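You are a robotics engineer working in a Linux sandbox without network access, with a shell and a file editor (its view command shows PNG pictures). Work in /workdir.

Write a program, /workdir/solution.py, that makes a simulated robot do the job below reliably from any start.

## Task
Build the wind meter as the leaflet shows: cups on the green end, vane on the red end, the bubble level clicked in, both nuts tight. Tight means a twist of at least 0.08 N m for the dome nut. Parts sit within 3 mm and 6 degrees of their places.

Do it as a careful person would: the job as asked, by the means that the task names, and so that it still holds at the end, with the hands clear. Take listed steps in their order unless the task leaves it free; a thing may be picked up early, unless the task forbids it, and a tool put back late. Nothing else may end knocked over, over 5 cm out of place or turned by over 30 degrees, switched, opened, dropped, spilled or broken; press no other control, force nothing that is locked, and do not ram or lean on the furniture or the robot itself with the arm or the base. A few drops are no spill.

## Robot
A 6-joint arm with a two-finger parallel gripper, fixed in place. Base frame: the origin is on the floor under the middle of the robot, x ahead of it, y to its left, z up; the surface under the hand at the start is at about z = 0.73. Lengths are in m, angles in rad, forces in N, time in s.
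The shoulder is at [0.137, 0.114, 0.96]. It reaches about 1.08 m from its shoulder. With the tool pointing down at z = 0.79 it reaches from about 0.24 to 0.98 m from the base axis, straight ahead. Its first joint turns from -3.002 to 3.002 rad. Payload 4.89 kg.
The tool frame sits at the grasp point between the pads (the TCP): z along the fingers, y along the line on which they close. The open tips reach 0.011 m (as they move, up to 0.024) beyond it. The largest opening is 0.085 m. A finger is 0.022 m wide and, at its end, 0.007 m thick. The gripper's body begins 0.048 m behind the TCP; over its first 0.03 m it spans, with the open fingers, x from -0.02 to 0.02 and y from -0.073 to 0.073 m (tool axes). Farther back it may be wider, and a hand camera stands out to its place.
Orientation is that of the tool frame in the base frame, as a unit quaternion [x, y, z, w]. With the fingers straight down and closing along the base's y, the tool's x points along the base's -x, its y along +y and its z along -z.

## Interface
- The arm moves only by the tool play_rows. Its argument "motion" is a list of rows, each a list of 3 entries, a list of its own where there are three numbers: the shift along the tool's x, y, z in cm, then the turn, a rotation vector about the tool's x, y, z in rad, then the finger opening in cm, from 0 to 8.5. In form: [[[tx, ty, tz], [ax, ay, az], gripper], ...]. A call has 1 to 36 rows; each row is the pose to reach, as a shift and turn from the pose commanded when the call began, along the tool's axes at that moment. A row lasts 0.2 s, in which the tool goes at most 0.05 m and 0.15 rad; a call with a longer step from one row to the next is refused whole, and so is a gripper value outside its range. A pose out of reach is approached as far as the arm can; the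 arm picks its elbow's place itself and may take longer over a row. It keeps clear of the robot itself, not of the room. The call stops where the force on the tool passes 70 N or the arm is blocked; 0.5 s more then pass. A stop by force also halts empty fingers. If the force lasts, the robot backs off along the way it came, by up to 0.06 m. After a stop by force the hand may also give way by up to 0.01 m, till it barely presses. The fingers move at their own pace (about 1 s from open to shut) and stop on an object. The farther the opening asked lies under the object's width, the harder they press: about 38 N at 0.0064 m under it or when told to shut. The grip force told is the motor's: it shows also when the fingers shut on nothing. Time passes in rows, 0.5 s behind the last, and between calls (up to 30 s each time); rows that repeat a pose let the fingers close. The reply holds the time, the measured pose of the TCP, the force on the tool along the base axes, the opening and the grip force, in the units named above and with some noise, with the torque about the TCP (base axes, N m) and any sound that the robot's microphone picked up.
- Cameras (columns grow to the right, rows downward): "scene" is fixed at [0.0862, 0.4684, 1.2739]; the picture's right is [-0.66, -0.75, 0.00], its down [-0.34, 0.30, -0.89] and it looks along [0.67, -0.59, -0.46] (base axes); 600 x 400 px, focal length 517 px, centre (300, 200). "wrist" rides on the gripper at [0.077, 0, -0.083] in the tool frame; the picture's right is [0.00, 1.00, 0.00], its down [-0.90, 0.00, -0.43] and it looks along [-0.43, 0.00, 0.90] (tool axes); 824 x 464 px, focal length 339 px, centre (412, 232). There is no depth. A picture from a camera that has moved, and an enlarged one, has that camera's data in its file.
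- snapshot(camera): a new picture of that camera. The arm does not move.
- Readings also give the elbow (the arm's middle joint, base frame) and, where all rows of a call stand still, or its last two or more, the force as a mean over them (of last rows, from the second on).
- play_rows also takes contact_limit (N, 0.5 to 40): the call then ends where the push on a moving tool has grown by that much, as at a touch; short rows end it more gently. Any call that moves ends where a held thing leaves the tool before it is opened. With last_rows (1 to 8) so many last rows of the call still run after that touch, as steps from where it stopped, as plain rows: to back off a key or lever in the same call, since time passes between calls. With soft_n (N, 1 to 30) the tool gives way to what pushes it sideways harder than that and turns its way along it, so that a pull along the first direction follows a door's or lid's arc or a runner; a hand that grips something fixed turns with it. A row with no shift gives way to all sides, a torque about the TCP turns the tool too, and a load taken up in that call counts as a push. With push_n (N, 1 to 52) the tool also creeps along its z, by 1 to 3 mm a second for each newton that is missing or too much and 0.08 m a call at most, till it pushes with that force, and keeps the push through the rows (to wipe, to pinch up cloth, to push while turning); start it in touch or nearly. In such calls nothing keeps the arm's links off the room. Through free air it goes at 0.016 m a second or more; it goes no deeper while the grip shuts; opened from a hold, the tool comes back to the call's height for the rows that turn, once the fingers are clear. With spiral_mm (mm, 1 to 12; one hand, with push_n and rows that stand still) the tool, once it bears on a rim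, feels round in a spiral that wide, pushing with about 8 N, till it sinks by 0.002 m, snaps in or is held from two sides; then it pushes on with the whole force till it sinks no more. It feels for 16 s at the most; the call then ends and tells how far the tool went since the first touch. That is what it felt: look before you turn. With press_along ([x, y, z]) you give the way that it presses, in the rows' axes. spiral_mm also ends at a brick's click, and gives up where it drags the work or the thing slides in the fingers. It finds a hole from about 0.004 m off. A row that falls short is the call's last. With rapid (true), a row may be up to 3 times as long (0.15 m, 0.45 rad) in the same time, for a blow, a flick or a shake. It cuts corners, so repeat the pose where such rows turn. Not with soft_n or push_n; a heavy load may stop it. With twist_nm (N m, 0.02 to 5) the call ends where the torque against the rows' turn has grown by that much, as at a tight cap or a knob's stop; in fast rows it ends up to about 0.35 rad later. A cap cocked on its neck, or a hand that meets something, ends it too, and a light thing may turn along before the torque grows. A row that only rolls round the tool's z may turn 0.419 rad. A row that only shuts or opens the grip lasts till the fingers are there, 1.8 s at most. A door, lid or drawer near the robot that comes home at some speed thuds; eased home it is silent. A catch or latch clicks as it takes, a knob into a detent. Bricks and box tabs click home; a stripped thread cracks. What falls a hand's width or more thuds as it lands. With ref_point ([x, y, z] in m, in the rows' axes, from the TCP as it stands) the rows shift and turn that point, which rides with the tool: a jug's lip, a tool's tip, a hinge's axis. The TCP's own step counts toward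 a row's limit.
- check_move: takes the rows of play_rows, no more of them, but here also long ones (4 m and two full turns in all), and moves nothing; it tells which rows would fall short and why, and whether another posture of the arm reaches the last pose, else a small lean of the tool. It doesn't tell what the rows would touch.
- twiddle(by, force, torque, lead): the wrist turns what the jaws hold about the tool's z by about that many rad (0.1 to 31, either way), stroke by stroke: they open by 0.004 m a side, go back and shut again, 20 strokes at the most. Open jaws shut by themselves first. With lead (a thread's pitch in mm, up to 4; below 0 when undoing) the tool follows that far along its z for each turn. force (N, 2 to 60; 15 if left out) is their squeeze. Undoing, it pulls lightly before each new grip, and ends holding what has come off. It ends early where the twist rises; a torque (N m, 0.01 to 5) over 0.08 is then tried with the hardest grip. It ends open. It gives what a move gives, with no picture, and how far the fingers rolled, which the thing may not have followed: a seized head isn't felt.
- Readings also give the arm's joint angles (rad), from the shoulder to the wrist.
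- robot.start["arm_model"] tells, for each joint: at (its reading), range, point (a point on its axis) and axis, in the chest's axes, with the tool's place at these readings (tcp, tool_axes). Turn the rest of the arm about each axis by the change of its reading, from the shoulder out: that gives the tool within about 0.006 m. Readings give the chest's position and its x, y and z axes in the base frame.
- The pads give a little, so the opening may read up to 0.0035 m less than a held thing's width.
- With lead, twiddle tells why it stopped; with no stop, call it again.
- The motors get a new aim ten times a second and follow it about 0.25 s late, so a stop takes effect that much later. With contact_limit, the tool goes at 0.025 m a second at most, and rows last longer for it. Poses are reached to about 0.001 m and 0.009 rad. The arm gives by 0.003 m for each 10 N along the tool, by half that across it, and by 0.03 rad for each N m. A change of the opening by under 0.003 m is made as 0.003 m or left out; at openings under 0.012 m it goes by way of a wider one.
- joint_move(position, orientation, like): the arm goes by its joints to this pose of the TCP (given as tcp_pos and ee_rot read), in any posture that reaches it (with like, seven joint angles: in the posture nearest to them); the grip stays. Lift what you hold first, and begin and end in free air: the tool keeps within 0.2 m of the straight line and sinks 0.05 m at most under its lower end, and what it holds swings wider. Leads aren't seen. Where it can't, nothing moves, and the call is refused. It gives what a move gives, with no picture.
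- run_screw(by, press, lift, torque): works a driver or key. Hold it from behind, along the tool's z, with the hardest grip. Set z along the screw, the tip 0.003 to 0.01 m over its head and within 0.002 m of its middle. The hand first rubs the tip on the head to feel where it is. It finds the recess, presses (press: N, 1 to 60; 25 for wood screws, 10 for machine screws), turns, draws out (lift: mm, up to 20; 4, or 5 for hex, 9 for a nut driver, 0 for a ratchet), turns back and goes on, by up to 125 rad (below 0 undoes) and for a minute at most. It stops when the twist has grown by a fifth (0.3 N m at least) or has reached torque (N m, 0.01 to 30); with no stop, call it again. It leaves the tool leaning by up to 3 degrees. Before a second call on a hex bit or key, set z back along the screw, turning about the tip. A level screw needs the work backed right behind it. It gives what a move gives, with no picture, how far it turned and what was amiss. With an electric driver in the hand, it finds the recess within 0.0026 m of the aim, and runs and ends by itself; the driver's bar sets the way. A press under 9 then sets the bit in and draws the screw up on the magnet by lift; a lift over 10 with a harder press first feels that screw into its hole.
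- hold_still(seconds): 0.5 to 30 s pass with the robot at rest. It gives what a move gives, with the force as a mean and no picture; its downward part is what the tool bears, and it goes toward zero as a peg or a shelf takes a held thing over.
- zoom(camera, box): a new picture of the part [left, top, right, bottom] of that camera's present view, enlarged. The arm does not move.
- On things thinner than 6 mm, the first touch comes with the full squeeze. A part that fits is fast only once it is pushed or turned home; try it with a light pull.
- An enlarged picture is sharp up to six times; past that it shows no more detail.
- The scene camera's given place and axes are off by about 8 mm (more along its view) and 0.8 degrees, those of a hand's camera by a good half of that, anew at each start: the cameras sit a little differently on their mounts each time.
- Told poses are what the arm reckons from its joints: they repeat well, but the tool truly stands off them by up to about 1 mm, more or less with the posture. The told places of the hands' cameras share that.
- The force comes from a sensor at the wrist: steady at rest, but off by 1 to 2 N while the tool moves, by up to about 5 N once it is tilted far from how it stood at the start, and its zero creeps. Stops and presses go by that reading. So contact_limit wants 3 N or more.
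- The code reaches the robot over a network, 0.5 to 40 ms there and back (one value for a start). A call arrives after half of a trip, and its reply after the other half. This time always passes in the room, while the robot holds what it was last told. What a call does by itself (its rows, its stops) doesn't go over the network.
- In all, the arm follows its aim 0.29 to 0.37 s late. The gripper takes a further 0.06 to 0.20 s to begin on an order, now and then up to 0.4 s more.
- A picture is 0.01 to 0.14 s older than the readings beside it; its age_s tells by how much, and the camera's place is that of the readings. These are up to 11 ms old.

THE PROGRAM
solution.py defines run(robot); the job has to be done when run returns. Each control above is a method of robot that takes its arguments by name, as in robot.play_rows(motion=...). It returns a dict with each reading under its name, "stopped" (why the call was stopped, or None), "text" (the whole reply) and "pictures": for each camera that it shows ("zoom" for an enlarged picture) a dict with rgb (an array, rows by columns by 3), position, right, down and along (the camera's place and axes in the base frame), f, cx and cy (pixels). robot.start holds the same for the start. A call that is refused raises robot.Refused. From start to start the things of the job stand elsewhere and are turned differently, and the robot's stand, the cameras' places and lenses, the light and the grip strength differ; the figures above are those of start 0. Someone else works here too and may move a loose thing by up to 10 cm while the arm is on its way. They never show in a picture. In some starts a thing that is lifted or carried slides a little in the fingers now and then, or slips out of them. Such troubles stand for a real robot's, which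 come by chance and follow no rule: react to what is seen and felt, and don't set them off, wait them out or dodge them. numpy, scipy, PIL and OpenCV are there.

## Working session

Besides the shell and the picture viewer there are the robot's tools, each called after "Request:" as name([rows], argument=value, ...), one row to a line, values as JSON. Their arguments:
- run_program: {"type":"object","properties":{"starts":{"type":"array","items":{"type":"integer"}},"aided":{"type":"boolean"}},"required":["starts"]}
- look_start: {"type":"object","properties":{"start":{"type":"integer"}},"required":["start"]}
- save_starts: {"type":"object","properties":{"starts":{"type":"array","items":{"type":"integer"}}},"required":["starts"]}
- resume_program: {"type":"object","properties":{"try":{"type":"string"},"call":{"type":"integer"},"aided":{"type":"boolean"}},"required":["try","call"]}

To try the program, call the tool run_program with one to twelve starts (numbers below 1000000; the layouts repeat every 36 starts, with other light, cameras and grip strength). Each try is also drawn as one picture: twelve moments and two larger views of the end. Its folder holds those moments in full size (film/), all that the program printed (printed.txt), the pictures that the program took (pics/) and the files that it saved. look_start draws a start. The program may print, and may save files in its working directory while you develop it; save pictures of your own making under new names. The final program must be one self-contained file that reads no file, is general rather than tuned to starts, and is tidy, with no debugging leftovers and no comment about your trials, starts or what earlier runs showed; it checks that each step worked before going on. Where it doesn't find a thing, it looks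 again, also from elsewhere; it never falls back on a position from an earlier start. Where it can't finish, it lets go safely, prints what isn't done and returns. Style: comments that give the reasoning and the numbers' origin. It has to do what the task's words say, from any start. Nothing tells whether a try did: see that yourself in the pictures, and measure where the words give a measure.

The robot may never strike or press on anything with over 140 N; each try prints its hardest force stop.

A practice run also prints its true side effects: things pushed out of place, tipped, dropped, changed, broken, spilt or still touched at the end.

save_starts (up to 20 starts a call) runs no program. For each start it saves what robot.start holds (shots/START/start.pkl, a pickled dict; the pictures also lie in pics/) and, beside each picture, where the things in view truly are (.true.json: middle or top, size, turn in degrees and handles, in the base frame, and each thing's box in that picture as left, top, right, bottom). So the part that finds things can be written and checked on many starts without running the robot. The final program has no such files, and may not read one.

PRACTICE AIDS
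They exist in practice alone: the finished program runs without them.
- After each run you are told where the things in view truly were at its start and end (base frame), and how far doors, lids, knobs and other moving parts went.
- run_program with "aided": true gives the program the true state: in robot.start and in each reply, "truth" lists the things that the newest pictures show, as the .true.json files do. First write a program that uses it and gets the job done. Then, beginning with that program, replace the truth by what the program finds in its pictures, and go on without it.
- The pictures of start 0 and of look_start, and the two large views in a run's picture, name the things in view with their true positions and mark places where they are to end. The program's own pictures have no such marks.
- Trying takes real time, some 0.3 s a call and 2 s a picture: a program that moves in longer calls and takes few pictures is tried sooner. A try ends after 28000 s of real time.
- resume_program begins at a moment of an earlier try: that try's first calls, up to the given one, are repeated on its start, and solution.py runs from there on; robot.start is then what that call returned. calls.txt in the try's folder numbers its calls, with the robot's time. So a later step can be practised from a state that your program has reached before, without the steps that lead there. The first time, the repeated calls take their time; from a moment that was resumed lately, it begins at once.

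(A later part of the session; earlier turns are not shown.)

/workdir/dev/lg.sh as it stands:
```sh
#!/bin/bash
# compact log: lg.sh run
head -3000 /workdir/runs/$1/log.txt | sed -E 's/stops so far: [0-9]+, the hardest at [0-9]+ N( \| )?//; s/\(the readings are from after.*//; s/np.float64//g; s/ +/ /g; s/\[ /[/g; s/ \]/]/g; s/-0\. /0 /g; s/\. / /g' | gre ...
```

Request:
run_program(starts=[0,8,3,6])

```text
start 0: the program ran to its end; ended at 1916 s after 821 calls; force stops 0; side effects: none; picture: runs/022_start0/film.png
truly, at the start (base frame, m): cross arm on its foot middle [0.768, -0.125, 0.806], turned -90.0 degrees; speed sensor middle [0.67, 0.191, 0.742], turned 94.0 degrees; tall housing middle [0.61, 0.115, 0.763], turned 170.0 degrees; ball bearing middle [0.653, 0.055, 0.752], turned -90.0 degrees; cup hub middle [0.861, -0.017, 0.749], turned 176.0 degrees; wind cup middle [0.839, 0.267, 0.744], turned 168.0 degrees; wind cup middle [0.8, 0.126, 0.764], turned 90.0 degrees; wind cup middle [0.738, 0.126, 0.764], turned 90.0 degrees; direction sensor middle [0.911, -0.152, 0.742], turned 79.0 degrees; short housing middle [0.603, -0.113, 0.752], turned -30.0 degrees; ball bearing middle [0.653, -0.305, 0.752], turned -90.0 degrees; vane hub middle [0.672, -0.397, 0.749], turned -54.0 degrees; vane tail middle [0.756, -0.39, 0.783], turned -90.0 degrees; vane pointer middle [0.831, -0.367, 0.761], turned -90.0 degrees; dome nut middle [0.598, 0.217, 0.747], turned 125.0 degrees; dome nut middle [0.579, -0.266, 0.747], turned 99.0 degrees
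truly, at the end (base frame, m): cross arm on its foot middle [0.763, -0.124, 0.806], turned -91.0 degrees; tall housing middle [0.766, -0.009, 0.815], turned 154.0 degrees; cup hub middle [0.765, -0.01, 0.854], turned 148.0 degrees; wind cup middle [0.812, 0.008, 0.86], turned 28.0 degrees; wind cup middle [0.757, -0.059, 0.86], turned -92.0 degrees; wind cup middle [0.727, 0.022, 0.86], turned 149.0 degrees; short housing middle [0.761, -0.239, 0.804], turned -31.0 degrees; vane hub middle [0.761, -0.239, 0.832], turned -91.0 degrees; vane tail middle [0.762, -0.175, 0.856], turned 89.0 degrees; vane pointer middle [0.761, -0.28, 0.835], turned -91.0 degrees; dome nut middle [0.766, -0.009, 0.875], turned 122.0 degrees; dome nut middle [0.761, -0.239, 0.853], turned 115.0 degrees; bubble level middle [0.763, -0.124, 0.796], turned 99.0 degrees; left bearing peg middle [0.653, 0.055, 0.745], turned -90.0 degrees; green kit board middle [0.748, -0.125, 0.734], turned -90.0 degrees; right bearing peg middle [0.653, -0.305, 0.745], turned -90.0 degrees

start 8: the program ran to its end; ended at 1660 s after 675 calls; force stops 1, the hardest at 74 N; side effects: none; picture: runs/022_start8/film.png
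truly, at the start (base frame, m): cross arm on its foot middle [0.835, -0.056, 0.806], turned -99.0 degrees; speed sensor middle [0.967, -0.015, 0.742], turned 33.0 degrees; tall housing middle [0.671, 0.004, 0.763], turned 28.0 degrees; ball bearing middle [0.703, 0.105, 0.752], turned -90.0 degrees; cup hub middle [0.646, 0.219, 0.749], turned -26.0 degrees; wind cup middle [0.874, 0.279, 0.744], turned -40.0 degrees; wind cup middle [0.85, 0.176, 0.764], turned 90.0 degrees; wind cup middle [0.76, 0.15, 0.752], turned 100.0 degrees; direction sensor middle [0.689, -0.099, 0.742], turned -100.0 degrees; short housing middle [0.956, -0.348, 0.752], turned 55.0 degrees; ball bearing middle [0.703, -0.255, 0.752], turned -90.0 degrees; vane hub middle [0.64, -0.174, 0.749], turned -133.0 degrees; vane tail middle [0.806, -0.34, 0.783], turned -90.0 degrees; vane pointer middle [0.881, -0.317, 0.761], turned -90.0 degrees; dome nut middle [0.685, 0.157, 0.747], turned -120.0 degrees; dome nut middle [0.642, -0.065, 0.747], turned 158.0 degrees
truly, at the end (base frame, m): cross arm on its foot middle [0.828, -0.059, 0.806], turned -103.0 degrees; tall housing middle [0.855, 0.052, 0.815], turned 39.0 degrees; cup hub middle [0.855, 0.053, 0.857], turned -36.0 degrees; wind cup middle [0.867, 0.102, 0.861], turned 84.0 degrees; wind cup middle [0.892, 0.018, 0.862], turned -36.0 degrees; wind cup middle [0.758, 0.152, 0.747], turned 100.0 degrees; short housing middle [0.802, -0.171, 0.804], turned 65.0 degrees; vane hub middle [0.802, -0.171, 0.832], turned -103.0 degrees; vane tail middle [0.805, -0.34, 0.783], turned -90.0 degrees; vane pointer middle [0.88, -0.317, 0.761], turned -90.0 degrees; dome nut middle [0.685, 0.157, 0.747], turned -120.0 degrees; dome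 nut middle [0.642, -0.065, 0.747], turned 158.0 degrees; bubble level middle [0.828, -0.059, 0.796], turned 35.0 degrees; left bearing peg middle [0.703, 0.104, 0.745], turned -90.0 degrees
GAVE UP 12 the fingers met something at the wind cup

start 3: the program ran to its end; ended at 1655 s after 707 calls; force stops 0; side effects: none; picture: runs/022_start3/film.png
truly, at the start (base frame, m): cross arm on its foot middle [0.91, 0.012, 0.806], turned -55.0 degrees; speed sensor middle [0.728, 0.335, 0.742], turned 65.0 degrees; tall housing middle [0.698, 0.129, 0.763], turned 105.0 degrees; ball bearing middle [0.753, 0.155, 0.752], turned -90.0 degrees; cup hub middle [0.936, 0.342, 0.749], turned -128.0 degrees; wind cup middle [1.027, 0.267, 0.743], turned -51.0 degrees; wind cup middle [0.9, 0.226, 0.764], turned 90.0 degrees; wind cup middle [0.838, 0.226, 0.764], turned 90.0 degrees; direction sensor middle [0.683, -0.269, 0.742], turned 148.0 degrees; short housing middle [0.716, 0.007, 0.752], turned 179.0 degrees; ball bearing middle [0.753, -0.205, 0.752], turned -90.0 degrees; vane hub middle [0.684, -0.37, 0.749], turned -178.0 degrees; vane tail middle [0.856, -0.29, 0.783], turned -90.0 degrees; vane pointer middle [0.931, -0.267, 0.761], turned -90.0 degrees; dome nut middle [0.701, 0.199, 0.747], turned 100.0 degrees; dome nut middle [0.751, -0.395, 0.747], turned 147.0 degrees
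truly, at the end (base frame, m): cross arm on its foot middle [0.907, 0.015, 0.806], turned -70.0 degrees; tall housing middle [0.867, 0.123, 0.815], turned 106.0 degrees; cup hub middle [0.867, 0.123, 0.854], turned 171.0 degrees; wind cup middle [0.819, 0.137, 0.86], turned 171.0 degrees; wind cup middle [0.878, 0.073, 0.86], turned -69.0 degrees; wind cup middle [0.904, 0.157, 0.86], turned 51.0 degrees; short housing middle [0.947, -0.093, 0.804], turned -180.0 degrees; vane hub middle [0.947, -0.093, 0.832], turned -69.0 degrees; vane tail middle [0.924, -0.033, 0.856], turned 111.0 degrees; vane pointer middle [0.961, -0.131, 0.835], turned -69.0 degrees; dome nut middle [0.947, -0.093, 0.853], turned 91.0 degrees; dome nut middle [0.867, 0.123, 0.875], turned -162.0 degrees; bubble level middle [0.907, 0.015, 0.796], turned -136.0 degrees; left bearing peg middle [0.753, 0.155, 0.745], turned -90.0 degrees; right bearing peg middle [0.753, -0.205, 0.745], turned -90.0 degrees

start 6: the program ran to its end; ended at 899 s after 439 calls; force stops 4, the hardest at 74 N; side effects: none; picture: runs/022_start6/film.png
truly, at the start (base frame, m): cross arm on its foot middle [0.49, 0.525, 0.806], turned -45.0 degrees; speed sensor middle [0.529, 0.662, 0.742], turned 17.0 degrees; tall housing middle [0.151, 0.625, 0.763], turned 78.0 degrees; ball bearing middle [0.281, 0.571, 0.752], turned -45.0 degrees; cup hub middle [0.211, 0.542, 0.749], turned -14.0 degrees; wind cup middle [0.417, 0.848, 0.738], turned -55.0 degrees; wind cup middle [0.36, 0.74, 0.751], turned 57.0 degrees; wind cup middle [0.289, 0.66, 0.75], turned 79.0 degrees; direction sensor middle [0.43, 0.325, 0.742], turned 19.0 degrees; short housing middle [0.759, 0.438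, 0.752], turned 93.0 degrees; ball bearing middle [0.536, 0.317, 0.752], turned -45.0 degrees; vane hub middle [0.69, 0.515, 0.749], turned 16.0 degrees; vane tail middle [0.669, 0.329, 0.783], turned -45.0 degrees; vane pointer middle [0.705, 0.399, 0.761], turned -45.0 degrees; dome nut middle [0.294, 0.45, 0.747], turned -159.0 degrees; dome nut middle [0.628, 0.189, 0.747], turned 41.0 degrees
truly, at the end (base frame, m): cross arm on its foot middle [0.48, 0.529, 0.806], turned -43.0 degrees; tall housing middle [0.396, 0.607, 0.815], turned 67.0 degrees; ball bearing middle [0.396, 0.607, 0.842], turned -57.0 degrees; cup hub middle [0.21, 0.543, 0.749], turned -14.0 degrees; wind cup middle [0.417, 0.849, 0.737], turned -55.0 degrees; wind cup middle [0.359, 0.741, 0.751], turned 57.0 degrees; wind cup middle [0.289, 0.668, 0.749], turned 79.0 degrees; short housing middle [0.565, 0.451, 0.804], turned 111.0 degrees; vane hub middle [0.689, 0.516, 0.749], turned 16.0 degrees; vane tail middle [0.667, 0.331, 0.783], turned -45.0 degrees; vane pointer middle [0.704, 0.4, 0.761], turned -45.0 degrees; dome nut middle [0.293, 0.451, 0.747], turned -158.0 degrees; dome nut middle [0.627, 0.191, 0.747], turned 41.0 degrees; bubble level middle [0.48, 0.529, 0.796], turned -66.0 degrees; left bearing peg middle [0.28, 0.572, 0.745], turned -45.0 degrees; green kit board middle [0.475, 0.513, 0.734], turned -45.0 degrees
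GAVE UP 8 the ball bearing is not where it was
```

```bash
cd /workdir/dev; ls /workdir/runs | tail -5; ./lg.sh 022_start0 170 | grep -vE "^ push" | head -230
```

```text
021_start8
022_start0
022_start3
022_start6
022_start8
## 0 find the parts call 0 t 0 wall 0
 stock 22 [('speed sen', (0.37))]
 calibration [-2.5 -1.2 -0.5 0.6 0.1 -0.9] 0.06
 mount [-0.48 0.19 -0.44 -0.11 0.05]
 stock 22 [('speed sen', (0.41)), ('dome nut', (0.39))]
## 1 bring the cross arm within reach call 29 t 80.4 wall 197
## 2 click the bubble level in call 29 t 80.4 wall 197
 seen bubble level 0.93 [629.5 -166.1 737.8 0.1 0 -0.] moved [-0.3 0.3 -0.2 0 0 -0.]
 grip 9.5 [0 0 29.6 150 0 -180.] 9
 took 19.8 [-0.11 0.23 0.08] [-0.5 -0.4 -0.2 0.2 -0.3 0.1]
 gripped 0.92 [-0.1 -0.1 -0.1 0 0 0.]
 tip 0.75 [767.8 -10.2 873.8] moved [-0.11 0.05 0.2]
 tip 0.88 [767.7 -240 851.1] moved [-0.08 0.24 -0.54]
 in hand 0.89 [0 0 0.7 0 0 -0.] 0.87 [0 0 0.7 0 0.1 -0.] 19.8
 [59 play_rows] heard: snap
## 3 put the speed sensor on call 62 t 156.2 wall 247
 seen speed sensor 0.82 [669.6 190.8 737.7 0.1 0 -0.] moved [0.1 0.3 -0.3 0 0 -0.]
 grip 6.4 [-6.5 1.7 27.9 165 30 180.] 10
 took 26.2 [-0.07 -0.85 0.29] [0.1 -0.4 0.2 0 -0.2 0.]
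 gripped 0.85 [-0.5 -0.7 0 0 0 0.]
 tip 0.85 [767.6 -10.1 873.8] moved [-0.19 0.16 0.03]
 in hand 0.88 [0 0.1 0 0 -0.2 0.] 0.91 [0 0 -0.1 0 0.7 -0.] 26.2
 [80 play_rows] stopped in row 9: CONTACT
 lowered [0.4 -0.1 0.4 0.1 -0.3 -0.1] [0.3 -0.4 0.8]
## 4 put the direction sensor on call 82 t 194.5 wall 290
 seen direction sensor 0.84 [910.6 -152.2 737.7 0.1 0 0.] moved [-0.2 0.3 -0.3 0 0 0.]
 grip 9.2 [0 0 25.6 165 0 180.] 11
 took 27.0 [0.67 -0.43 0.02] [-0.5 -0.3 -0.1 0 -0.1 -0.2]
 gripped 0.83 [-0.1 -0.1 -0.1 0 0 0.]
 tip 0.92 [767.7 -240.1 851.1] moved [0.04 -0.05 0.02]
 in hand 0.86 [0 0 0 0 0.2 0.] 0.87 [0 0 0 0 1.2 0.] 27.0
 [101 play_rows] stopped in row 7: CONTACT
 lowered [0 0.2 0.9 -0.4 0.1 0.1] [0.3 -0.5 0.1]
## 5 put the tall housing on call 103 t 227.6 wall 320
 seen tall housing 0.71 [609.5 114.8 737.8 0.1 0 -0.] moved [0.1 0.2 -0.2 0 0 -0.]
 grip 9.6 [0 0 48.8 180 0 180.] 8
 took 27.0 [0.58 -0.78 0.01] [-0.8 0.3 0.5 0 -0.1 -0.2]
 gripped 0.73 [-0.2 0.4 -0.2 0 0 -0.]
 tip 0.89 [767.8 -10.1 873.9] moved [0.19 -0.02 0.03]
 in hand 0.71 [0 0 0 0 -0.4 0.] 0.73 [0 0 -0.1 0 -0.5 0.] 27.0
 [122 play_rows] stopped in row 9: CONTACT
 lowered [0.3 0.3 0.6 0 -0.2 0.2] [0.5 -0.3 0.3]
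## 6 put the short housing on call 124 t 263.9 wall 352
 seen short housing 0.72 [602.6 -113 737.4 0.1 0 -0.] moved [0.1 0.4 -0.6 0 0 -0.]
 grip 9.6 [0 0 25.7 150 0 -180.] 9
 took 38.0 [0.11 -0.48 0.2] [-0.4 0.6 0.5 0 -0.2 -0.1]
 gripped 0.7 [0.6 0.9 0.1 0 0 -0.]
 tip 0.93 [767.9 -240 851.1] moved [0.14 0.06 0.05]
 in hand 0.74 [0 0 0 0 -0.3 0.] 0.76 [0 0 -0.1 0 -0.9 0.] 38.0
 [143 play_rows] stopped in row 9: CONTACT
 lowered [0.2 -0.5 1 0.1 -0.2 -0.2] [0.4 -0.6 0.2]
## 7 press the green end's bearing on call 145 t 297.7 wall 383
 seen ball bearing 0.89 [652.6 54.9 748.7 0.1 0 -0.] moved [-0.2 0.7 -0.3 0 0 0.]
 grip 5.8 [0 0 24.2 165 0 180.] 12
 took 17.9 [0.94 -0.21 0.48] [-0.4 0.2 0.6 0.1 -0.2 -0.3]
 gripped 0.88 [-0.2 0.2 0 0 0 0.]
Trouble: there is no room to put the ball bearing in its place
 again 10 of 10 [('dome nut', (0.45)), ('dome nut', (0.43))]
Trouble: there is no room to put the ball bearing in its place
 again 10 of 10 []
 in hand 0.95 [0 0 0 0 0 -0.] 0.96 [0 0 0 0 -0.1 -0.] 17.9
 [183 play_rows] stopped in row 10: CONTACT
 seen ball bearing 0.92 [593.8 -0.4 737.6 0 -0.2 -0.1] moved [0.2 -0.1 -1.2 0 0 0.]
 grip 5.9 [0 0 24.2 165 0 180.] 12
 took 17.9 [-0.03 -0.49 2.03] [-0.4 0.6 -0.5 0.1 -0.3 -0.1]
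 gripped 0.92 [0.1 0.5 0 0 0 0.]
 tip 0.98 [767.5 -10.2 873.9] moved [-0.21 -0.07 0.01]
 in hand 0.94 [0 0 0 0 0 0.] 0.95 [0 0 0 0 0 0.] 17.9
 [202 play_rows] stopped in row 7: CONTACT
 bearing 0.87 [0.5 -0.1 36.4 0 0 -0.]
 [213 play_rows] stopped in row 7: CONTACT
 tips touch 36.2 0.0103
 [236 play_rows] stopped in row 5: the held thing left the tool; the commanded pose is now the measured one
 tip 0.98 [770.2 -11 873.9] moved [2.68 -0.81 0.01]
## 8 press the red end's bearing on call 239 t 491.2 wall 672
 seen ball bearing 0.89 [652.7 -305.3 748.3 0.1 0 -0.] moved [0.9 0.6 -0.7 0 0 -0.]
 grip 5.9 [0 0 24.2 135 0 180.] 13
 took 18.6 [0.38 0.35 -0.57] [0 0.1 0 0.3 0 -0.3]
 gripped 0.89 [0.2 0.2 0 0 0 -0.]
 tip 0.97 [762.7 -240.9 851.2] moved [-5.18 -0.88 0.05]
 in hand 0.95 [0 0 -0.1 0 -0.1 -0.] 0.96 [0 0 -0.1 0 -0.7 -0.] 18.6
 [255 play_rows] stopped in row 7: CONTACT
 bearing 0.85 [0.4 -0.1 36.6 0 0 0.]
 [266 play_rows] stopped in row 6: CONTACT
 tips touch 36.7 0.0091
 [291 play_rows] stopped in row 1: the held thing left the tool; the commanded pose is now the measured one
 tip 0.97 [764.3 -239.4 851.2] moved [1.59 1.48 0.02]
## 9 put the cup hub on call 294 t 564.4 wall 835
 seen cup hub 0.77 [860.5 -17 737.3 56 0 0.] moved [0.4 0.4 -0.6 -0.3 0 0.]
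 grip 9.8 [0 0 25.2 90 0 180.] 0
 took 42.2 [1.24 -0.38 -0.46] [0.5 0.1 0 -0.2 0.1 0.]
 gripped 0.73 [0.2 -0.2 0 0 0 0.]
 tip 0.99 [766.5 -9.5 873.9] moved [-3.73 1.51 0.]
 in hand 0.67 [0 0 0 0 0 0.] 0.67 [0 0 0 0 0 0.] 42.2
 [310 play_rows] stopped in row 12: CONTACT
 lowered [0 0.3 20.7 0.1 0.2 -0.1] [1.2 0 -0.2]
 [312 play_rows] stopped in row 4: CONTACT
 lowered [0.2 -0.1 20.8 0.1 0.2 -0.1] [0.8 0 -0.7]
 [314 play_rows] stopped in row 5: CONTACT
 lowered [0.2 0.7 20.9 0.1 0.2 -0.1] [1.3 -0.7 -0.9]
 [316 play_rows] stopped in row 4: CONTACT
 lowered [0.6 0.3 20.8 0.1 0.2 -0.1] [1.2 -1.9 -0.7]
 [318 play_rows] stopped in row 4: CONTACT
 lowered [-0.4 0.5 20.8 0.1 0.2 -0.1] [1.1 -0.5 0.]
 [320 play_rows] stopped in row 5: CONTACT
 lowered [0.8 -0.8 21 0.1 0.2 -0.1] [0.2 -1 -0.2]
 [322 play_rows] stopped in row 5: CONTACT
 lowered [-0.7 0.8 20.9 0.1 0.2 -0.1] [1.4 0.1 0.]
 [324 play_rows] stopped in row 4: CONTACT
 lowered [0.6 1.2 20.6 0.1 0.2 -0.1] [1.6 -1.5 0.3]
 [326 play_rows] stopped in row 5: CONTACT
 lowered [-0.1 -0.7 20.7 0.1 0.2 -0.1] [0.7 -0.3 -0.3]
 [328 play_rows] stopped in row 5: CONTACT
 lowered [0.6 -1.3 20.8 0.1 0.2 -0.1] [1.1 -0.7 0.2]
 [330 play_rows] stopped in row 5: CONTACT
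 lowered [0.6 2.2 20.8 0.1 0.2 -0.1] [0.8 -0.3 -0.4]
 [332 play_rows] stopped in row 5: CONTACT
 lowered [1.9 0.8 20.9 0.1 0.2 -0.1] [0.9 -1 -0.2]
 [334 play_rows] stopped in row 4: CONTACT
 lowered [0.5 0 20.8 0.2 -0.1 -0.1] [0.4 2.9 -0.2]
Trouble: the cup hub does not go into its place
 again 8 of 8 [('dome nut', (0.39)), ('dome nut', (0.31))]
 tip 0.97 [765.8 -8.2 873.9] moved [-0.66 1.24 -0.01]
 in hand 0.66 [0 0 0 0 0 0.] 0.66 [0 0 0 0 0 0.] 42.2
 [354 play_rows] stopped in row 12: CONTACT
 lowered [0.2 0.1 20.6 0.2 -0.1 -0.1] [1 -1.2 0.]
 [358 play_rows] stopped in row 10: CONTACT
 lowered [0.3 -1 -0.3 0.2 -0.1 0.] [0.5 -0.9 0.]
## 10 put the vane hub on call 360 t 688.4 wall 1035
 seen vane hub 0.63 [671.6 -397 737.1 -53.7 0 -0.] moved [-0.2 0.4 -0.9 -0.3 0 -0.]
 grip 9.6 [0 0 25.2 -165 0 -180.] 0
 took 41.0 [0.67 -0.43 0.16] [0.8 0 -0.4 -0.1 -0.2 0.3]
 gripped 0.65 [0.3 -0.2 0 0.1 0 0.]
 tip 0.93 [763.5 -238.2 851.2] moved [-0.79 1.23 0.03]
 in hand 0.73 [0 0 0 0 -0.2 -0.] 0.73 [0 0 0 0 -0.4 -0.] 41.0
 [376 play_rows] stopped in row 12: CONTACT
 lowered [0 -0.1 20.8 0 -0.2 -0.1] [0.5 -0.5 0.3]
 [378 play_rows] stopped in row 4: CONTACT
 lowered [0.3 0.8 21 0.1 -0.2 -0.1] [0.3 -0.7 -0.2]
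 [380 play_rows] stopped in row 4: CONTACT
 lowered [0.3 -0.4 21.1 0.1 -0.2 -0.1] [1.1 -0.8 -0.2]
 [382 play_rows] stopped in row 4: CONTACT
 lowered [-0.1 0.1 21 0 -0.2 -0.1] [0.4 -0.5 -0.3]
 [384 play_rows] stopped in row 5: CONTACT
 lowered [0.7 -0.6 21.1 0 -0.2 -0.1] [1 0.1 0.4]
 [386 play_rows] stopped in row 4: CONTACT
 lowered [-0.2 0.6 21 0.1 -0.2 -0.1] [0.2 -1.4 0.]
 [388 play_rows] stopped in row 5: CONTACT
 lowered [0.8 -0.7 20.9 0 -0.2 -0.1] [0.6 -0.2 -0.1]
 [390 play_rows] stopped in row 5: CONTACT
 lowered [-0.2 -0.5 21 0 -0.2 -0.1] [0.9 -1 -0.4]
 [392 play_rows] stopped in row 4: CONTACT
 lowered [0.8 0.3 21.1 0.1 -0.2 -0.1] [0.2 -0.9 -0.4]
 [394 play_rows] stopped in row 4: CONTACT
 lowered [0.4 1.8 21 0 -0.1 -0.2] [-0.4 -0.6 -0.6]
 [396 play_rows] stopped in row 5: CONTACT
 lowered [0.3 -1.3 21.3 0.1 -0.2 -0.1] [1.6 -1.3 0.3]
 [398 play_rows] stopped in row 4: CONTACT
 lowered [-0.1 -0.8 21.3 0 -0.3 -0.1] [-0.8 -3.3 0.2]
 [400 play_rows] stopped in row 4: CONTACT
 lowered [1.4 0.1 21.1 0 -0.1 -0.] [-0.1 0.2 -0.2]
Trouble: the vane hub does not go into its place
 [406 play_rows] heard: thud | stopped in row 7: the held thing left the tool; the commanded pose is now the measured one
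Trouble: the part slipped out of the fingers
 again 8 of 8 []
 seen vane hub 0.62 [650.8 15.4 737.1 -13.1 0 -0.] moved [0 0.2 -0.9 -0.4 0 -0.]
 grip 9.2 [0 0 25.2 -120 0 -180.] 0
 took 41.4 [0.12 -0.98 1.28] [-0.1 0.3 -0.7 -0.2 0.1 -0.]
 gripped 0.64 [0.2 0.3 0 0 0 0.]
 tip 0.96 [763.1 -238.4 851.3] moved [-0.41 -0.23 0.03]
 in hand 0.71 [0 0 0 0 0 0.] 0.71 [0 0 0 0 0 0.] 41.4
 [434 play_rows] stopped in row 12: CONTACT
 lowered [0.4 -0.4 20.5 0.2 0 0.1] [0.7 -0.9 -1.]
 [436 play_rows] stopped in row 4: CONTACT
 lowered [0.2 0.6 21.2 0.2 0 0.1] [0.5 -0.7 -0.1]
 [438 play_rows] stopped in row 5: CONTACT
 lowered [0.3 -0.3 21.5 0.2 0 0.1] [0.8 -0.5 0.2]
 [440 play_rows] stopped in row 5: CONTACT
 lowered [-0.4 0.3 21.3 0.2 0 0.1] [0.5 -1 0.]
 [442 play_rows] stopped in row 5: CONTACT
 lowered [1 0.3 21.2 0.2 0 0.1] [0.7 0 -0.2]
 [444 play_rows] stopped in row 4: CONTACT
 lowered [-0.3 0.9 21.3 0.2 0 0.1] [0.3 -1.1 -0.8]
 [446 play_rows] stopped in row 4: CONTACT
 lowered [0.7 -0.3 21.5 0.2 0 -0.1] [1.8 -0.1 -0.2]
 [448 play_rows] stopped in row 5: CONTACT
 lowered [-0.2 -0.7 21.3 0.2 0 0.1] [1.1 -0.4 0.1]
 [450 play_rows] stopped in row 4: CONTACT
 lowered [1.1 0.9 21.3 0.2 0 0.1] [0.2 -0.5 -0.1]
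 [452 play_rows] stopped in row 4: CONTACT
 lowered [0.4 2 21.4 0.2 0 -0.1] [0.3 -1.5 0.]
 [454 play_rows] stopped in row 5: CONTACT
 lowered [0.5 -1.1 21.3 0.2 0 0.2] [1.4 -1.5 -0.1]
 [456 play_rows] stopped in row 4: CONTACT
 lowered [0 -0.6 21.4 0.2 -0.3 -0.1] [-0.6 -3.2 0.2]
 [458 play_rows] stopped in row 4: CONTACT
 lowered [1.3 0.2 21.5 0.2 -0.1 0.] [1.1 -0.3 0.5]
Trouble: the vane hub does not go into its place
 again 7 of 7 [('vane tail', (0.38))]
 tip 0.94 [762.8 -239.2 851.3] moved [-0.27 -0.73 0.02]
 in hand 0.71 [0 0 0.1 0 0.2 0.] 0.71 [0 0 0.2 0 0.3 0.] 41.4
 [477 play_rows] stopped in row 12: CONTACT
 lowered [-0.3 -0.4 20.9 -0.1 0.2 -0.1] [1.2 -0.3 0.6]
 [479 play_rows] stopped in row 5: CONTACT
 lowered [-0.2 0.7 21.1 -0.1 0.2 -0.1] [1.2 -1 0.4]
 [481 play_rows] stopped in row 5: CONTACT
 lowered [0 -0.4 21.1 -0.1 0.2 -0.1] [1 -0.6 0.1]
 [483 play_rows] stopped in row 5: CONTACT
 lowered [-0.8 0.4 21.2 -0.1 0.2 -0.1] [0.8 -0.6 0.1]
 [485 play_rows] stopped in row 4: CONTACT
 lowered [0.7 0 20.9 -0.1 0.2 -0.1] [0.3 -0.4 0.5]
 [487 play_rows] stopped in row 4: CONTACT
 lowered [-0.3 0.4 21.2 -0.1 0 -0.2] [0 -1.1 0.2]
 [489 play_rows] stopped in row 4: CONTACT
 lowered [0.8 -0.1 20.9 -0.1 0.1 -0.1] [1.5 0.4 0.2]
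 [491 play_rows] stopped in row 4: CONTACT
 lowered [-0.1 -0.9 20.7 -0.1 0.1 -0.1] [1 -0.7 -0.8]
 [493 play_rows] stopped in row 5: CONTACT
 lowered [1.1 0.4 20.8 -0.1 0.1 -0.2] [0.2 0.5 -0.7]
 [495 play_rows] stopped in row 4: CONTACT
 lowered [0.3 1.4 21.2 -0.1 0.1 -0.2] [0.3 0 0.3]
 [497 play_rows] stopped in row 5: CONTACT
 lowered [0.2 -1.6 21 -0.1 -0.1 0.1] [0.7 -1.5 -0.7]
 [499 play_rows] stopped in row 5: CONTACT
 lowered [-0.2 -0.4 21 -0.1 -0.2 0.1] [-0.7 -3.3 0.4]
 [501 play_rows] stopped in row 5: CONTACT
 lowered [1.3 0.1 21.2 -0.1 0 0.1] [1.3 -0.4 -0.2]
Trouble: the vane hub does not go into its place
 again 7 of 7 []
 in hand 0.68 [0 0 0.1 0 0.2 -0.] 0.68 [0 0 0.1 0 0.4 0.] 41.0
```

View /workdir/runs/022_start0/film.png

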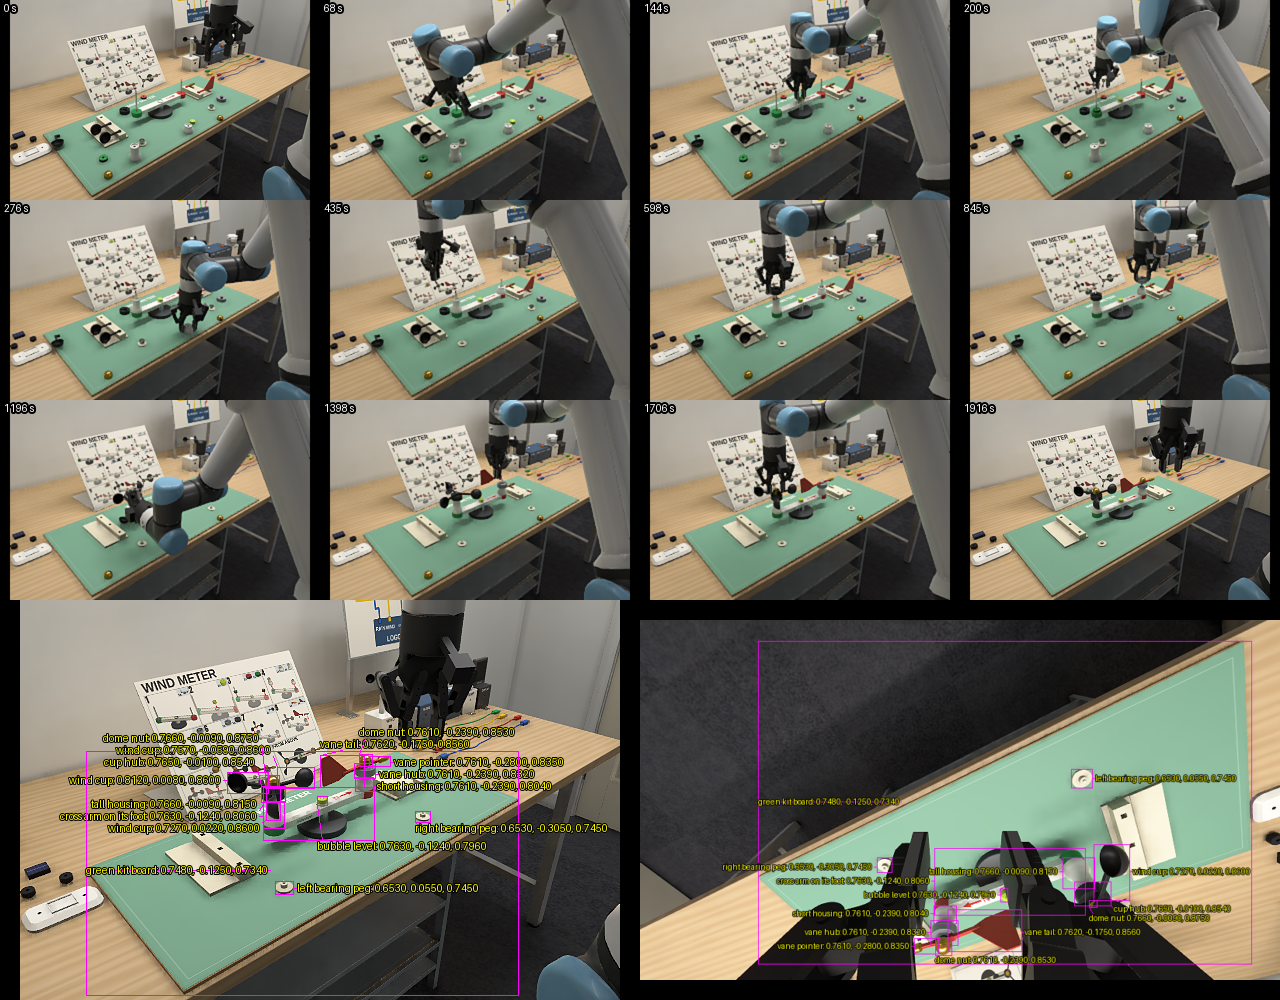

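```bash
cd /workdir/dev; ./lg.sh 022_start0 170 | grep -vE "^ push|CONTACT$" | sed -n '/^## 10/,$p' | tail -n +58 | cut -c1-200
```

```text
 lowered [0.2 -1.6 21 -0.1 -0.1 0.1] [0.7 -1.5 -0.7]
 lowered [-0.2 -0.4 21 -0.1 -0.2 0.1] [-0.7 -3.3 0.4]
 lowered [1.3 0.1 21.2 -0.1 0 0.1] [1.3 -0.4 -0.2]
Trouble: the vane hub does not go into its place
 again 7 of 7 []
 in hand 0.68 [0 0 0.1 0 0.2 -0.] 0.68 [0 0 0.1 0 0.4 0.] 41.0
 seen vane hub 0.65 [592.7 -100.8 737.4 -90.1 -0.1 0.1] moved [-0.2 0 0.3 -0.1 0 0.]
 grip 9.9 [0 0 25.2 -120 0 -180.] 0
 took 41.4 [0.89 -0.87 0.4] [0.1 0.5 -0.3 0.1 0.1 -0.2]
 gripped 0.66 [-0.5 0.2 0 -0.2 0 -0.]
 tip 0.95 [762.4 -239.8 851.3] moved [-0.35 -0.63 0.03]
 in hand 0.69 [0 0 0 0 0.1 0.] 0.69 [0 0 0.1 0 0.1 0.] 41.4
 lowered [0 0.2 -0.2 -0.1 -0.1 -0.3] [0.9 -0.2 0.5]
## 11 plug the first cup in call 540 t 1024.4 wall 1672
 seen wind cup 0.6 [793.4 89.9 764.9 90.1 1.1 2.2] moved [0 0.7 1.2 0.9 -3.3 -0.5]
 grip 6.1 [16 0 21.9 180 0 180.] 60
 took 6.1 [0.21 -0.06 0.21] [-0.2 -0.6 -0.4 -0.1 -0.2 -0.1]
 rotor 0.72 [763.8 -10.4 842.5 78.9 0 -0.] moved [-2.5 1.5 -0.2 0.6 0 -0.]
 in hand 0.64 [0 -0.1 0.1 0 0 0.] 0.64 [0 -0.1 0.1 0 -0.2 0.] 6.1
 lowered [0.2 0.3 -0.2 0.2 -0.1 0.1] [0.7 -0.5 -0.2]
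 seen wind cup 0.72 [774.5 -19.4 861.5 -40.3 6 3.8] moved [0.6 0.2 -0.2 0.8 6 3.8]
 sits [0.6 0 -0.2 0 6 3.8]
## 12 plug the second cup in call 564 t 1068.1 wall 1714
 seen wind cup 0.66 [731.8 89.9 764.8 89.9 1.1 2.8] moved [0 0.1 1.5 0.3 -4.2 -0.3]
 grip 5.6 [16 0 21.9 180 0 180.] 12
 took 6.1 [0.38 -1.63 -0.2] [0 0.2 -0.2 0.2 0.1 -0.1]
 [575 play_rows] stopped in row 7: the held thing left the tool; the commanded pose is now the measured one
Trouble: the part slipped out of the fingers
 again 6 of 6 [('wind cup', (0.42))]
 seen wind cup 0.65 [810.1 -26 742 103.1 -12.7 90.2] moved [-0.2 -0.8 0 5.3 -0.4 9.5]
 seen wind cup 0.8 [874.5 258.2 741.9 166.6 -12.3 90.2] moved [2 4.3 -1.4 2.2 1.3 -2.3]
 grip 3.1 [22 19.2 0 -180 0 -90.] 12
 took 6.1 [0.82 -0.14 -0.17] [-0.1 -0.1 0.4 0 -0.1 -0.1]
 rotor 0.55 [763.6 -10.1 842.9 79.1 0 -0.] moved [0.3 0.3 0.2 -0.6 0 -0.]
 in hand 0.76 [0 0.1 -0.5 0 0.1 -0.] 0.78 [0 0.1 -0.6 0 0.1 -0.] 6.1
 lowered [0.3 -0.5 -1 0.2 -0.1 0.1] [0.5 -2.8 5.]
 seen wind cup 0.72 [766.1 3.6 862.1 79.3 4.4 1.8] moved [0.5 0.1 0.4 0.1 4.4 1.8]
 sits [0.5 0 0.4 0 4.4 1.8]
## 13 plug the third cup in call 622 t 1214.0 wall 1840
 seen wind cup 0.67 [810.2 -25.7 742 103.1 -12.6 90.3] moved [0.2 -0.1 0.1 -0.2 0 0.1]
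 grip 0.2 [32.4 23.5 0 -28 0 90.] 0
 lay nearer wind cup [810.2 -25.7 742 103.1 -12.6 90.3] [647 -50.9 742.8 180 -12.7 90.] [817.2 4 767.8 119.1 10.5 -145.]
 took 6.1 [0.77 0.05 1.93] [-1.9 -1.3 0 0 -0.4 0.2]
 in hand 0.5 [0 0.3 -0.2 0 -0.1 0.] 0.49 [0 0.3 -0.3 0 -0.2 0.] 6.1
 seen wind cup 0.86 [646.5 -51.7 742.3 180 -12.3 89.7] moved [0.6 0.6 -0.5 -0.6 0 -0.2]
 grip -0.6 [31.8 21.6 0 156 0 -90.] 6
 turned -90.0 0.0422 [-1.21 -0.19 -0.4] None ['ft_torque: [0.07, 0.11, 0.02]', 'ft_torque: [0.11, 0.02, 0.01]']
 seen wind cup 0.8 [646.3 -52 742 179.9 -12.3 90.2] moved [0.2 -0.3 -0.3 0 -0.1 0.6]
 took 6.1 [0.47 -1.07 -0.12] [0 0.1 -0.1 0 -0.1 -0.1]
 rotor 0.58 [764.4 -9.9 842.4 -11 0 0.] moved [0.8 0.3 -0.3 -0.4 0 0.]
 in hand 0.69 [0 0 0.1 0 0 0.] 0.7 [0 -0.1 0.6 0 1.3 0.] 6.1
 lowered [0 0.5 -0.5 -0.1 0.1 -0.2] [0.5 -2.8 4.7]
 seen wind cup 0.7 [759.9 3.2 861.6 109.6 3.2 2.9] moved [0.5 0 -0.1 0.5 3.2 2.9]
 sits [0.5 -0.2 -0.1 0 3.2 2.9]
## 14 plug the tail in call 681 t 1362.5 wall 1978
 seen vane tail 0.66 [755.1 -339.6 764.3 -89.8 -0.2 -0.] moved [-0.1 0.1 -0.2 0 -0.2 -0.]
 grip 5.7 [16 0 21.9 180 0 180.] 12
 took 6.1 [0.09 -0.85 0.08] [-0.4 -0.3 0.1 0.2 -0.3 -0.]
 rotor 0.55 [762.3 -240.1 820.5 -90.8 0 0.] moved [0.4 -0.2 0.4 -0.1 0 0.]
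 in hand 0.72 [0 0 0.2 0 0.1 0.] 0.77 [0 0 0.1 0 1.9 0.] 6.1
 lowered [0.5 -0.8 -0.4 0.2 0.1 -0.2] [-0.2 -0.5 0.3]
 seen vane tail 0.57 [761.4 -225.9 839.8 93.2 5.5 -0.1] moved [0.8 1.1 0.7 4 5.5 -0.1]
 sits [0.9 0.1 0.7 0 5.5 -0.1]
## 15 plug the pointer in call 708 t 1416.6 wall 2019
 seen vane pointer 0.71 [830.1 -339.9 763.3 -90.1 -0.9 0.1] moved [-0.5 0 -1.2 -0.3 -0.9 0.1]
 grip 6.2 [13 0 21.9 180 0 180.] 12
 took 6.1 [-0.26 -0.38 0.47] [-0.3 0.7 -0.8 0 -0.3 0.1]
 rotor 0.62 [762.3 -240.1 821.3 -87.1 0 0.] moved [-0.1 0 1.2 -0.3 0 0.]
 in hand 0.88 [0 0 -0.3 0 0 0.] 0.88 [0 0 -0.5 0 1.1 0.] 6.1
 lowered [0.2 0.4 -0.8 -0.2 -0.1 0.1] [0.3 -0.3 1.]
 seen vane pointer 0.69 [763.5 -253.7 839.6 -87.5 2.8 4.1] moved [0.3 0.5 0.5 -0.4 2.8 4.1]
 sits [0.3 0.6 0.5 0 2.8 4.1]
## 16 turn the cups as drawn call 733 t 1457.7 wall 2070
 rotor 0.42 [764.1 -9.9 842.4 -10.5 0 -0.] moved [-0.3 -0.1 -0.3 0 0 -0.]
 off north 40.0
 turned 40.02561728273378 0.0422 [0.53 0.09 -0.49] None ['ft_torque: [0.07, 0.03, 0.02]', 'ft_torque: [0.06, 0.08, 0.01]']
 rotor 0.45 [763.4 -10 842.7 29.2 0 0.] moved [-0.7 0.3 0 -0.4 0 0.]
 off north 0.6
## 17 turn the vane as drawn call 748 t 1485.0 wall 2103
 rotor 0.47 [762.5 -240 820 -86.9 0 0.] moved [0 0.2 -0.1 0.6 0 0.]
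 off north -3.3
 turned -3.311740792299435 0.0422 [-1.72 -1.92 2.21] None ['ft_torque: [0.05, 0.01, 0.02]', 'ft_torque: [0.06, 0.11, 0.03]']
 rotor 0.48 [763 -239.9 820.2 -89.9 0 0.] moved [-0.1 0.5 0.1 0 0 0.]
 off north -0.2
## 18 screw the green end's nut tight call 763 t 1515.1 wall 2137
 seen dome nut 0.79 [597.5 217 737.5 0.1 0 0.] moved [0.7 0.7 -0.4 0 0 -0.]
 grip 9.5 [0 0 26.5 180 0 180.] 8
 took 23.9 [0.01 -0.14 0.41] [0.8 -0.8 0.9 0 -0.1 -0.2]
 gripped 0.83 [0.5 -0.7 -0.1 0 0 -0.]
 tip 0.93 [763.7 -9.8 874.] moved [0.23 0.2 0.06]
 in hand 0.88 [0 0 0.2 0 0 0.] 0.93 [0 0 -0.3 0 6.7 0.] 23.9
 nut touch [-0.4 0.4 6.3 0.2 -0.2 0.2]
 [782 twiddle] fingers rolled: 18.326 | strokes: 7
 [783 twiddle] fingers rolled: 15.708 | strokes: 6
 [784 twiddle] fingers rolled: 3.595 | strokes: 4 | stopped: the twist at the wrist rose to the torque asked for
 rotor 0.42 [763.2 -9.6 842.6 29.1 0 0.] moved [-0.3 0.4 -0.2 0 0 0.]
 nut 0.81 37.6 the twist at the wrist rose to the torque asked for [0.2 0.1 0.6 0 0 0.]
## 19 screw the red end's nut tight call 790 t 1713.0 wall 2483
 seen dome nut 0.84 [578.5 -266 737.4 0.1 0 -0.] moved [-0.1 -0.8 -0.6 0 0 -0.]
 grip 9.6 [0 0 26.5 135 0 180.] 10
 took 22.8 [0.4 -0.68 -0.26] [-1.3 0.1 0 -0.4 0 0.1]
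 gripped 0.77 [0.4 -0.1 0 0 0 0.]
 tip 0.95 [762.6 -239.8 851.4] moved [-0.34 0.09 0.03]
 in hand 0.86 [0 0 0.1 0 0 0.] 0.84 [0 -0.1 0.5 0 -4.1 0.] 22.8
 nut touch [-0.5 0.1 7 -0.1 0 0.4]
 [810 twiddle] fingers rolled: 18.326 | strokes: 7
 [811 twiddle] fingers rolled: 15.708 | strokes: 6
 [812 twiddle] fingers rolled: 3.508 | strokes: 4 | stopped: the twist at the wrist rose to the torque asked for
 rotor 0.47 [760.8 -239.7 820.3 -90.6 0 0.] moved [-0.1 -1.9 0.1 -0.7 0 0.]
 nut 0.72 37.5 the twist at the wrist rose to the torque asked for [-0.5 -0.1 1.1 0 0 -0.]
## done call 818 t 1910.5
```

```bash
cd /workdir/dev; for r in 022_start3 022_start8; do echo == $r; ./lg.sh $r 170 | grep -vE "^ push|CONTACT$" | sed -n '/^## 9/,/^## 11/p' | grep -E "##|lowered|Trouble|heard" | cut -c1-100; done; grep -l "hub" /workdir/runs/01[5-9]*/log.txt /workdir/runs/02[01]*/log.txt
```

```text
== 022_start3
## 9 put the cup hub on call 393 t 749.6 wall 1004
 lowered [-0.1 0.3 21.8 -0.2 0 0.1] [-0.4 0.4 0.2]
 lowered [0.8 1.1 21.6 -0.2 0 0.1] [-0.7 0.4 -0.4]
 lowered [0.1 0.4 0.5 -0.2 0 0.1] [-0.1 0.7 -0.5]
## 10 put the vane hub on call 417 t 791.4 wall 1050
 lowered [-0.1 0.4 21.3 -0.2 0.2 -0.1] [-0.1 0.6 -0.7]
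 lowered [0 0.8 21.4 -0.2 0.2 -0.1] [-0.6 0.6 -0.5]
 lowered [0 -0.2 0.4 -0.2 0.2 -0.1] [-0.1 0.7 -0.5]
## 11 plug the first cup in call 441 t 833.1 wall 1104
== 022_start8
## 9 put the cup hub on call 339 t 636.0 wall 912
 lowered [0.2 0.3 21.4 -0.1 0 0.] [0.2 0.6 0.7]
 lowered [0.9 0.2 21.2 -0.1 0 0.] [0.2 0.9 0.6]
 lowered [-0.2 0.2 16.7 -0.1 0 0.] [0.9 0.9 -0.5]
 lowered [0 1 3 -0.1 0 0.] [0.3 0.7 1.3]
## 10 put the vane hub on call 366 t 677.5 wall 960
 lowered [0.2 0.8 17.1 -0.1 -0.1 0.2] [-0.1 0.4 0.4]
 lowered [0.2 0.8 -0.1 -0.1 -0.1 0.2] [0.4 1.1 1.6]
## 11 plug the first cup in call 389 t 712.1 wall 992
/workdir/runs/017_start0/log.txt
/workdir/runs/017_start17/log.txt
/workdir/runs/017_start8/log.txt
/workdir/runs/020_start8/log.txt
```

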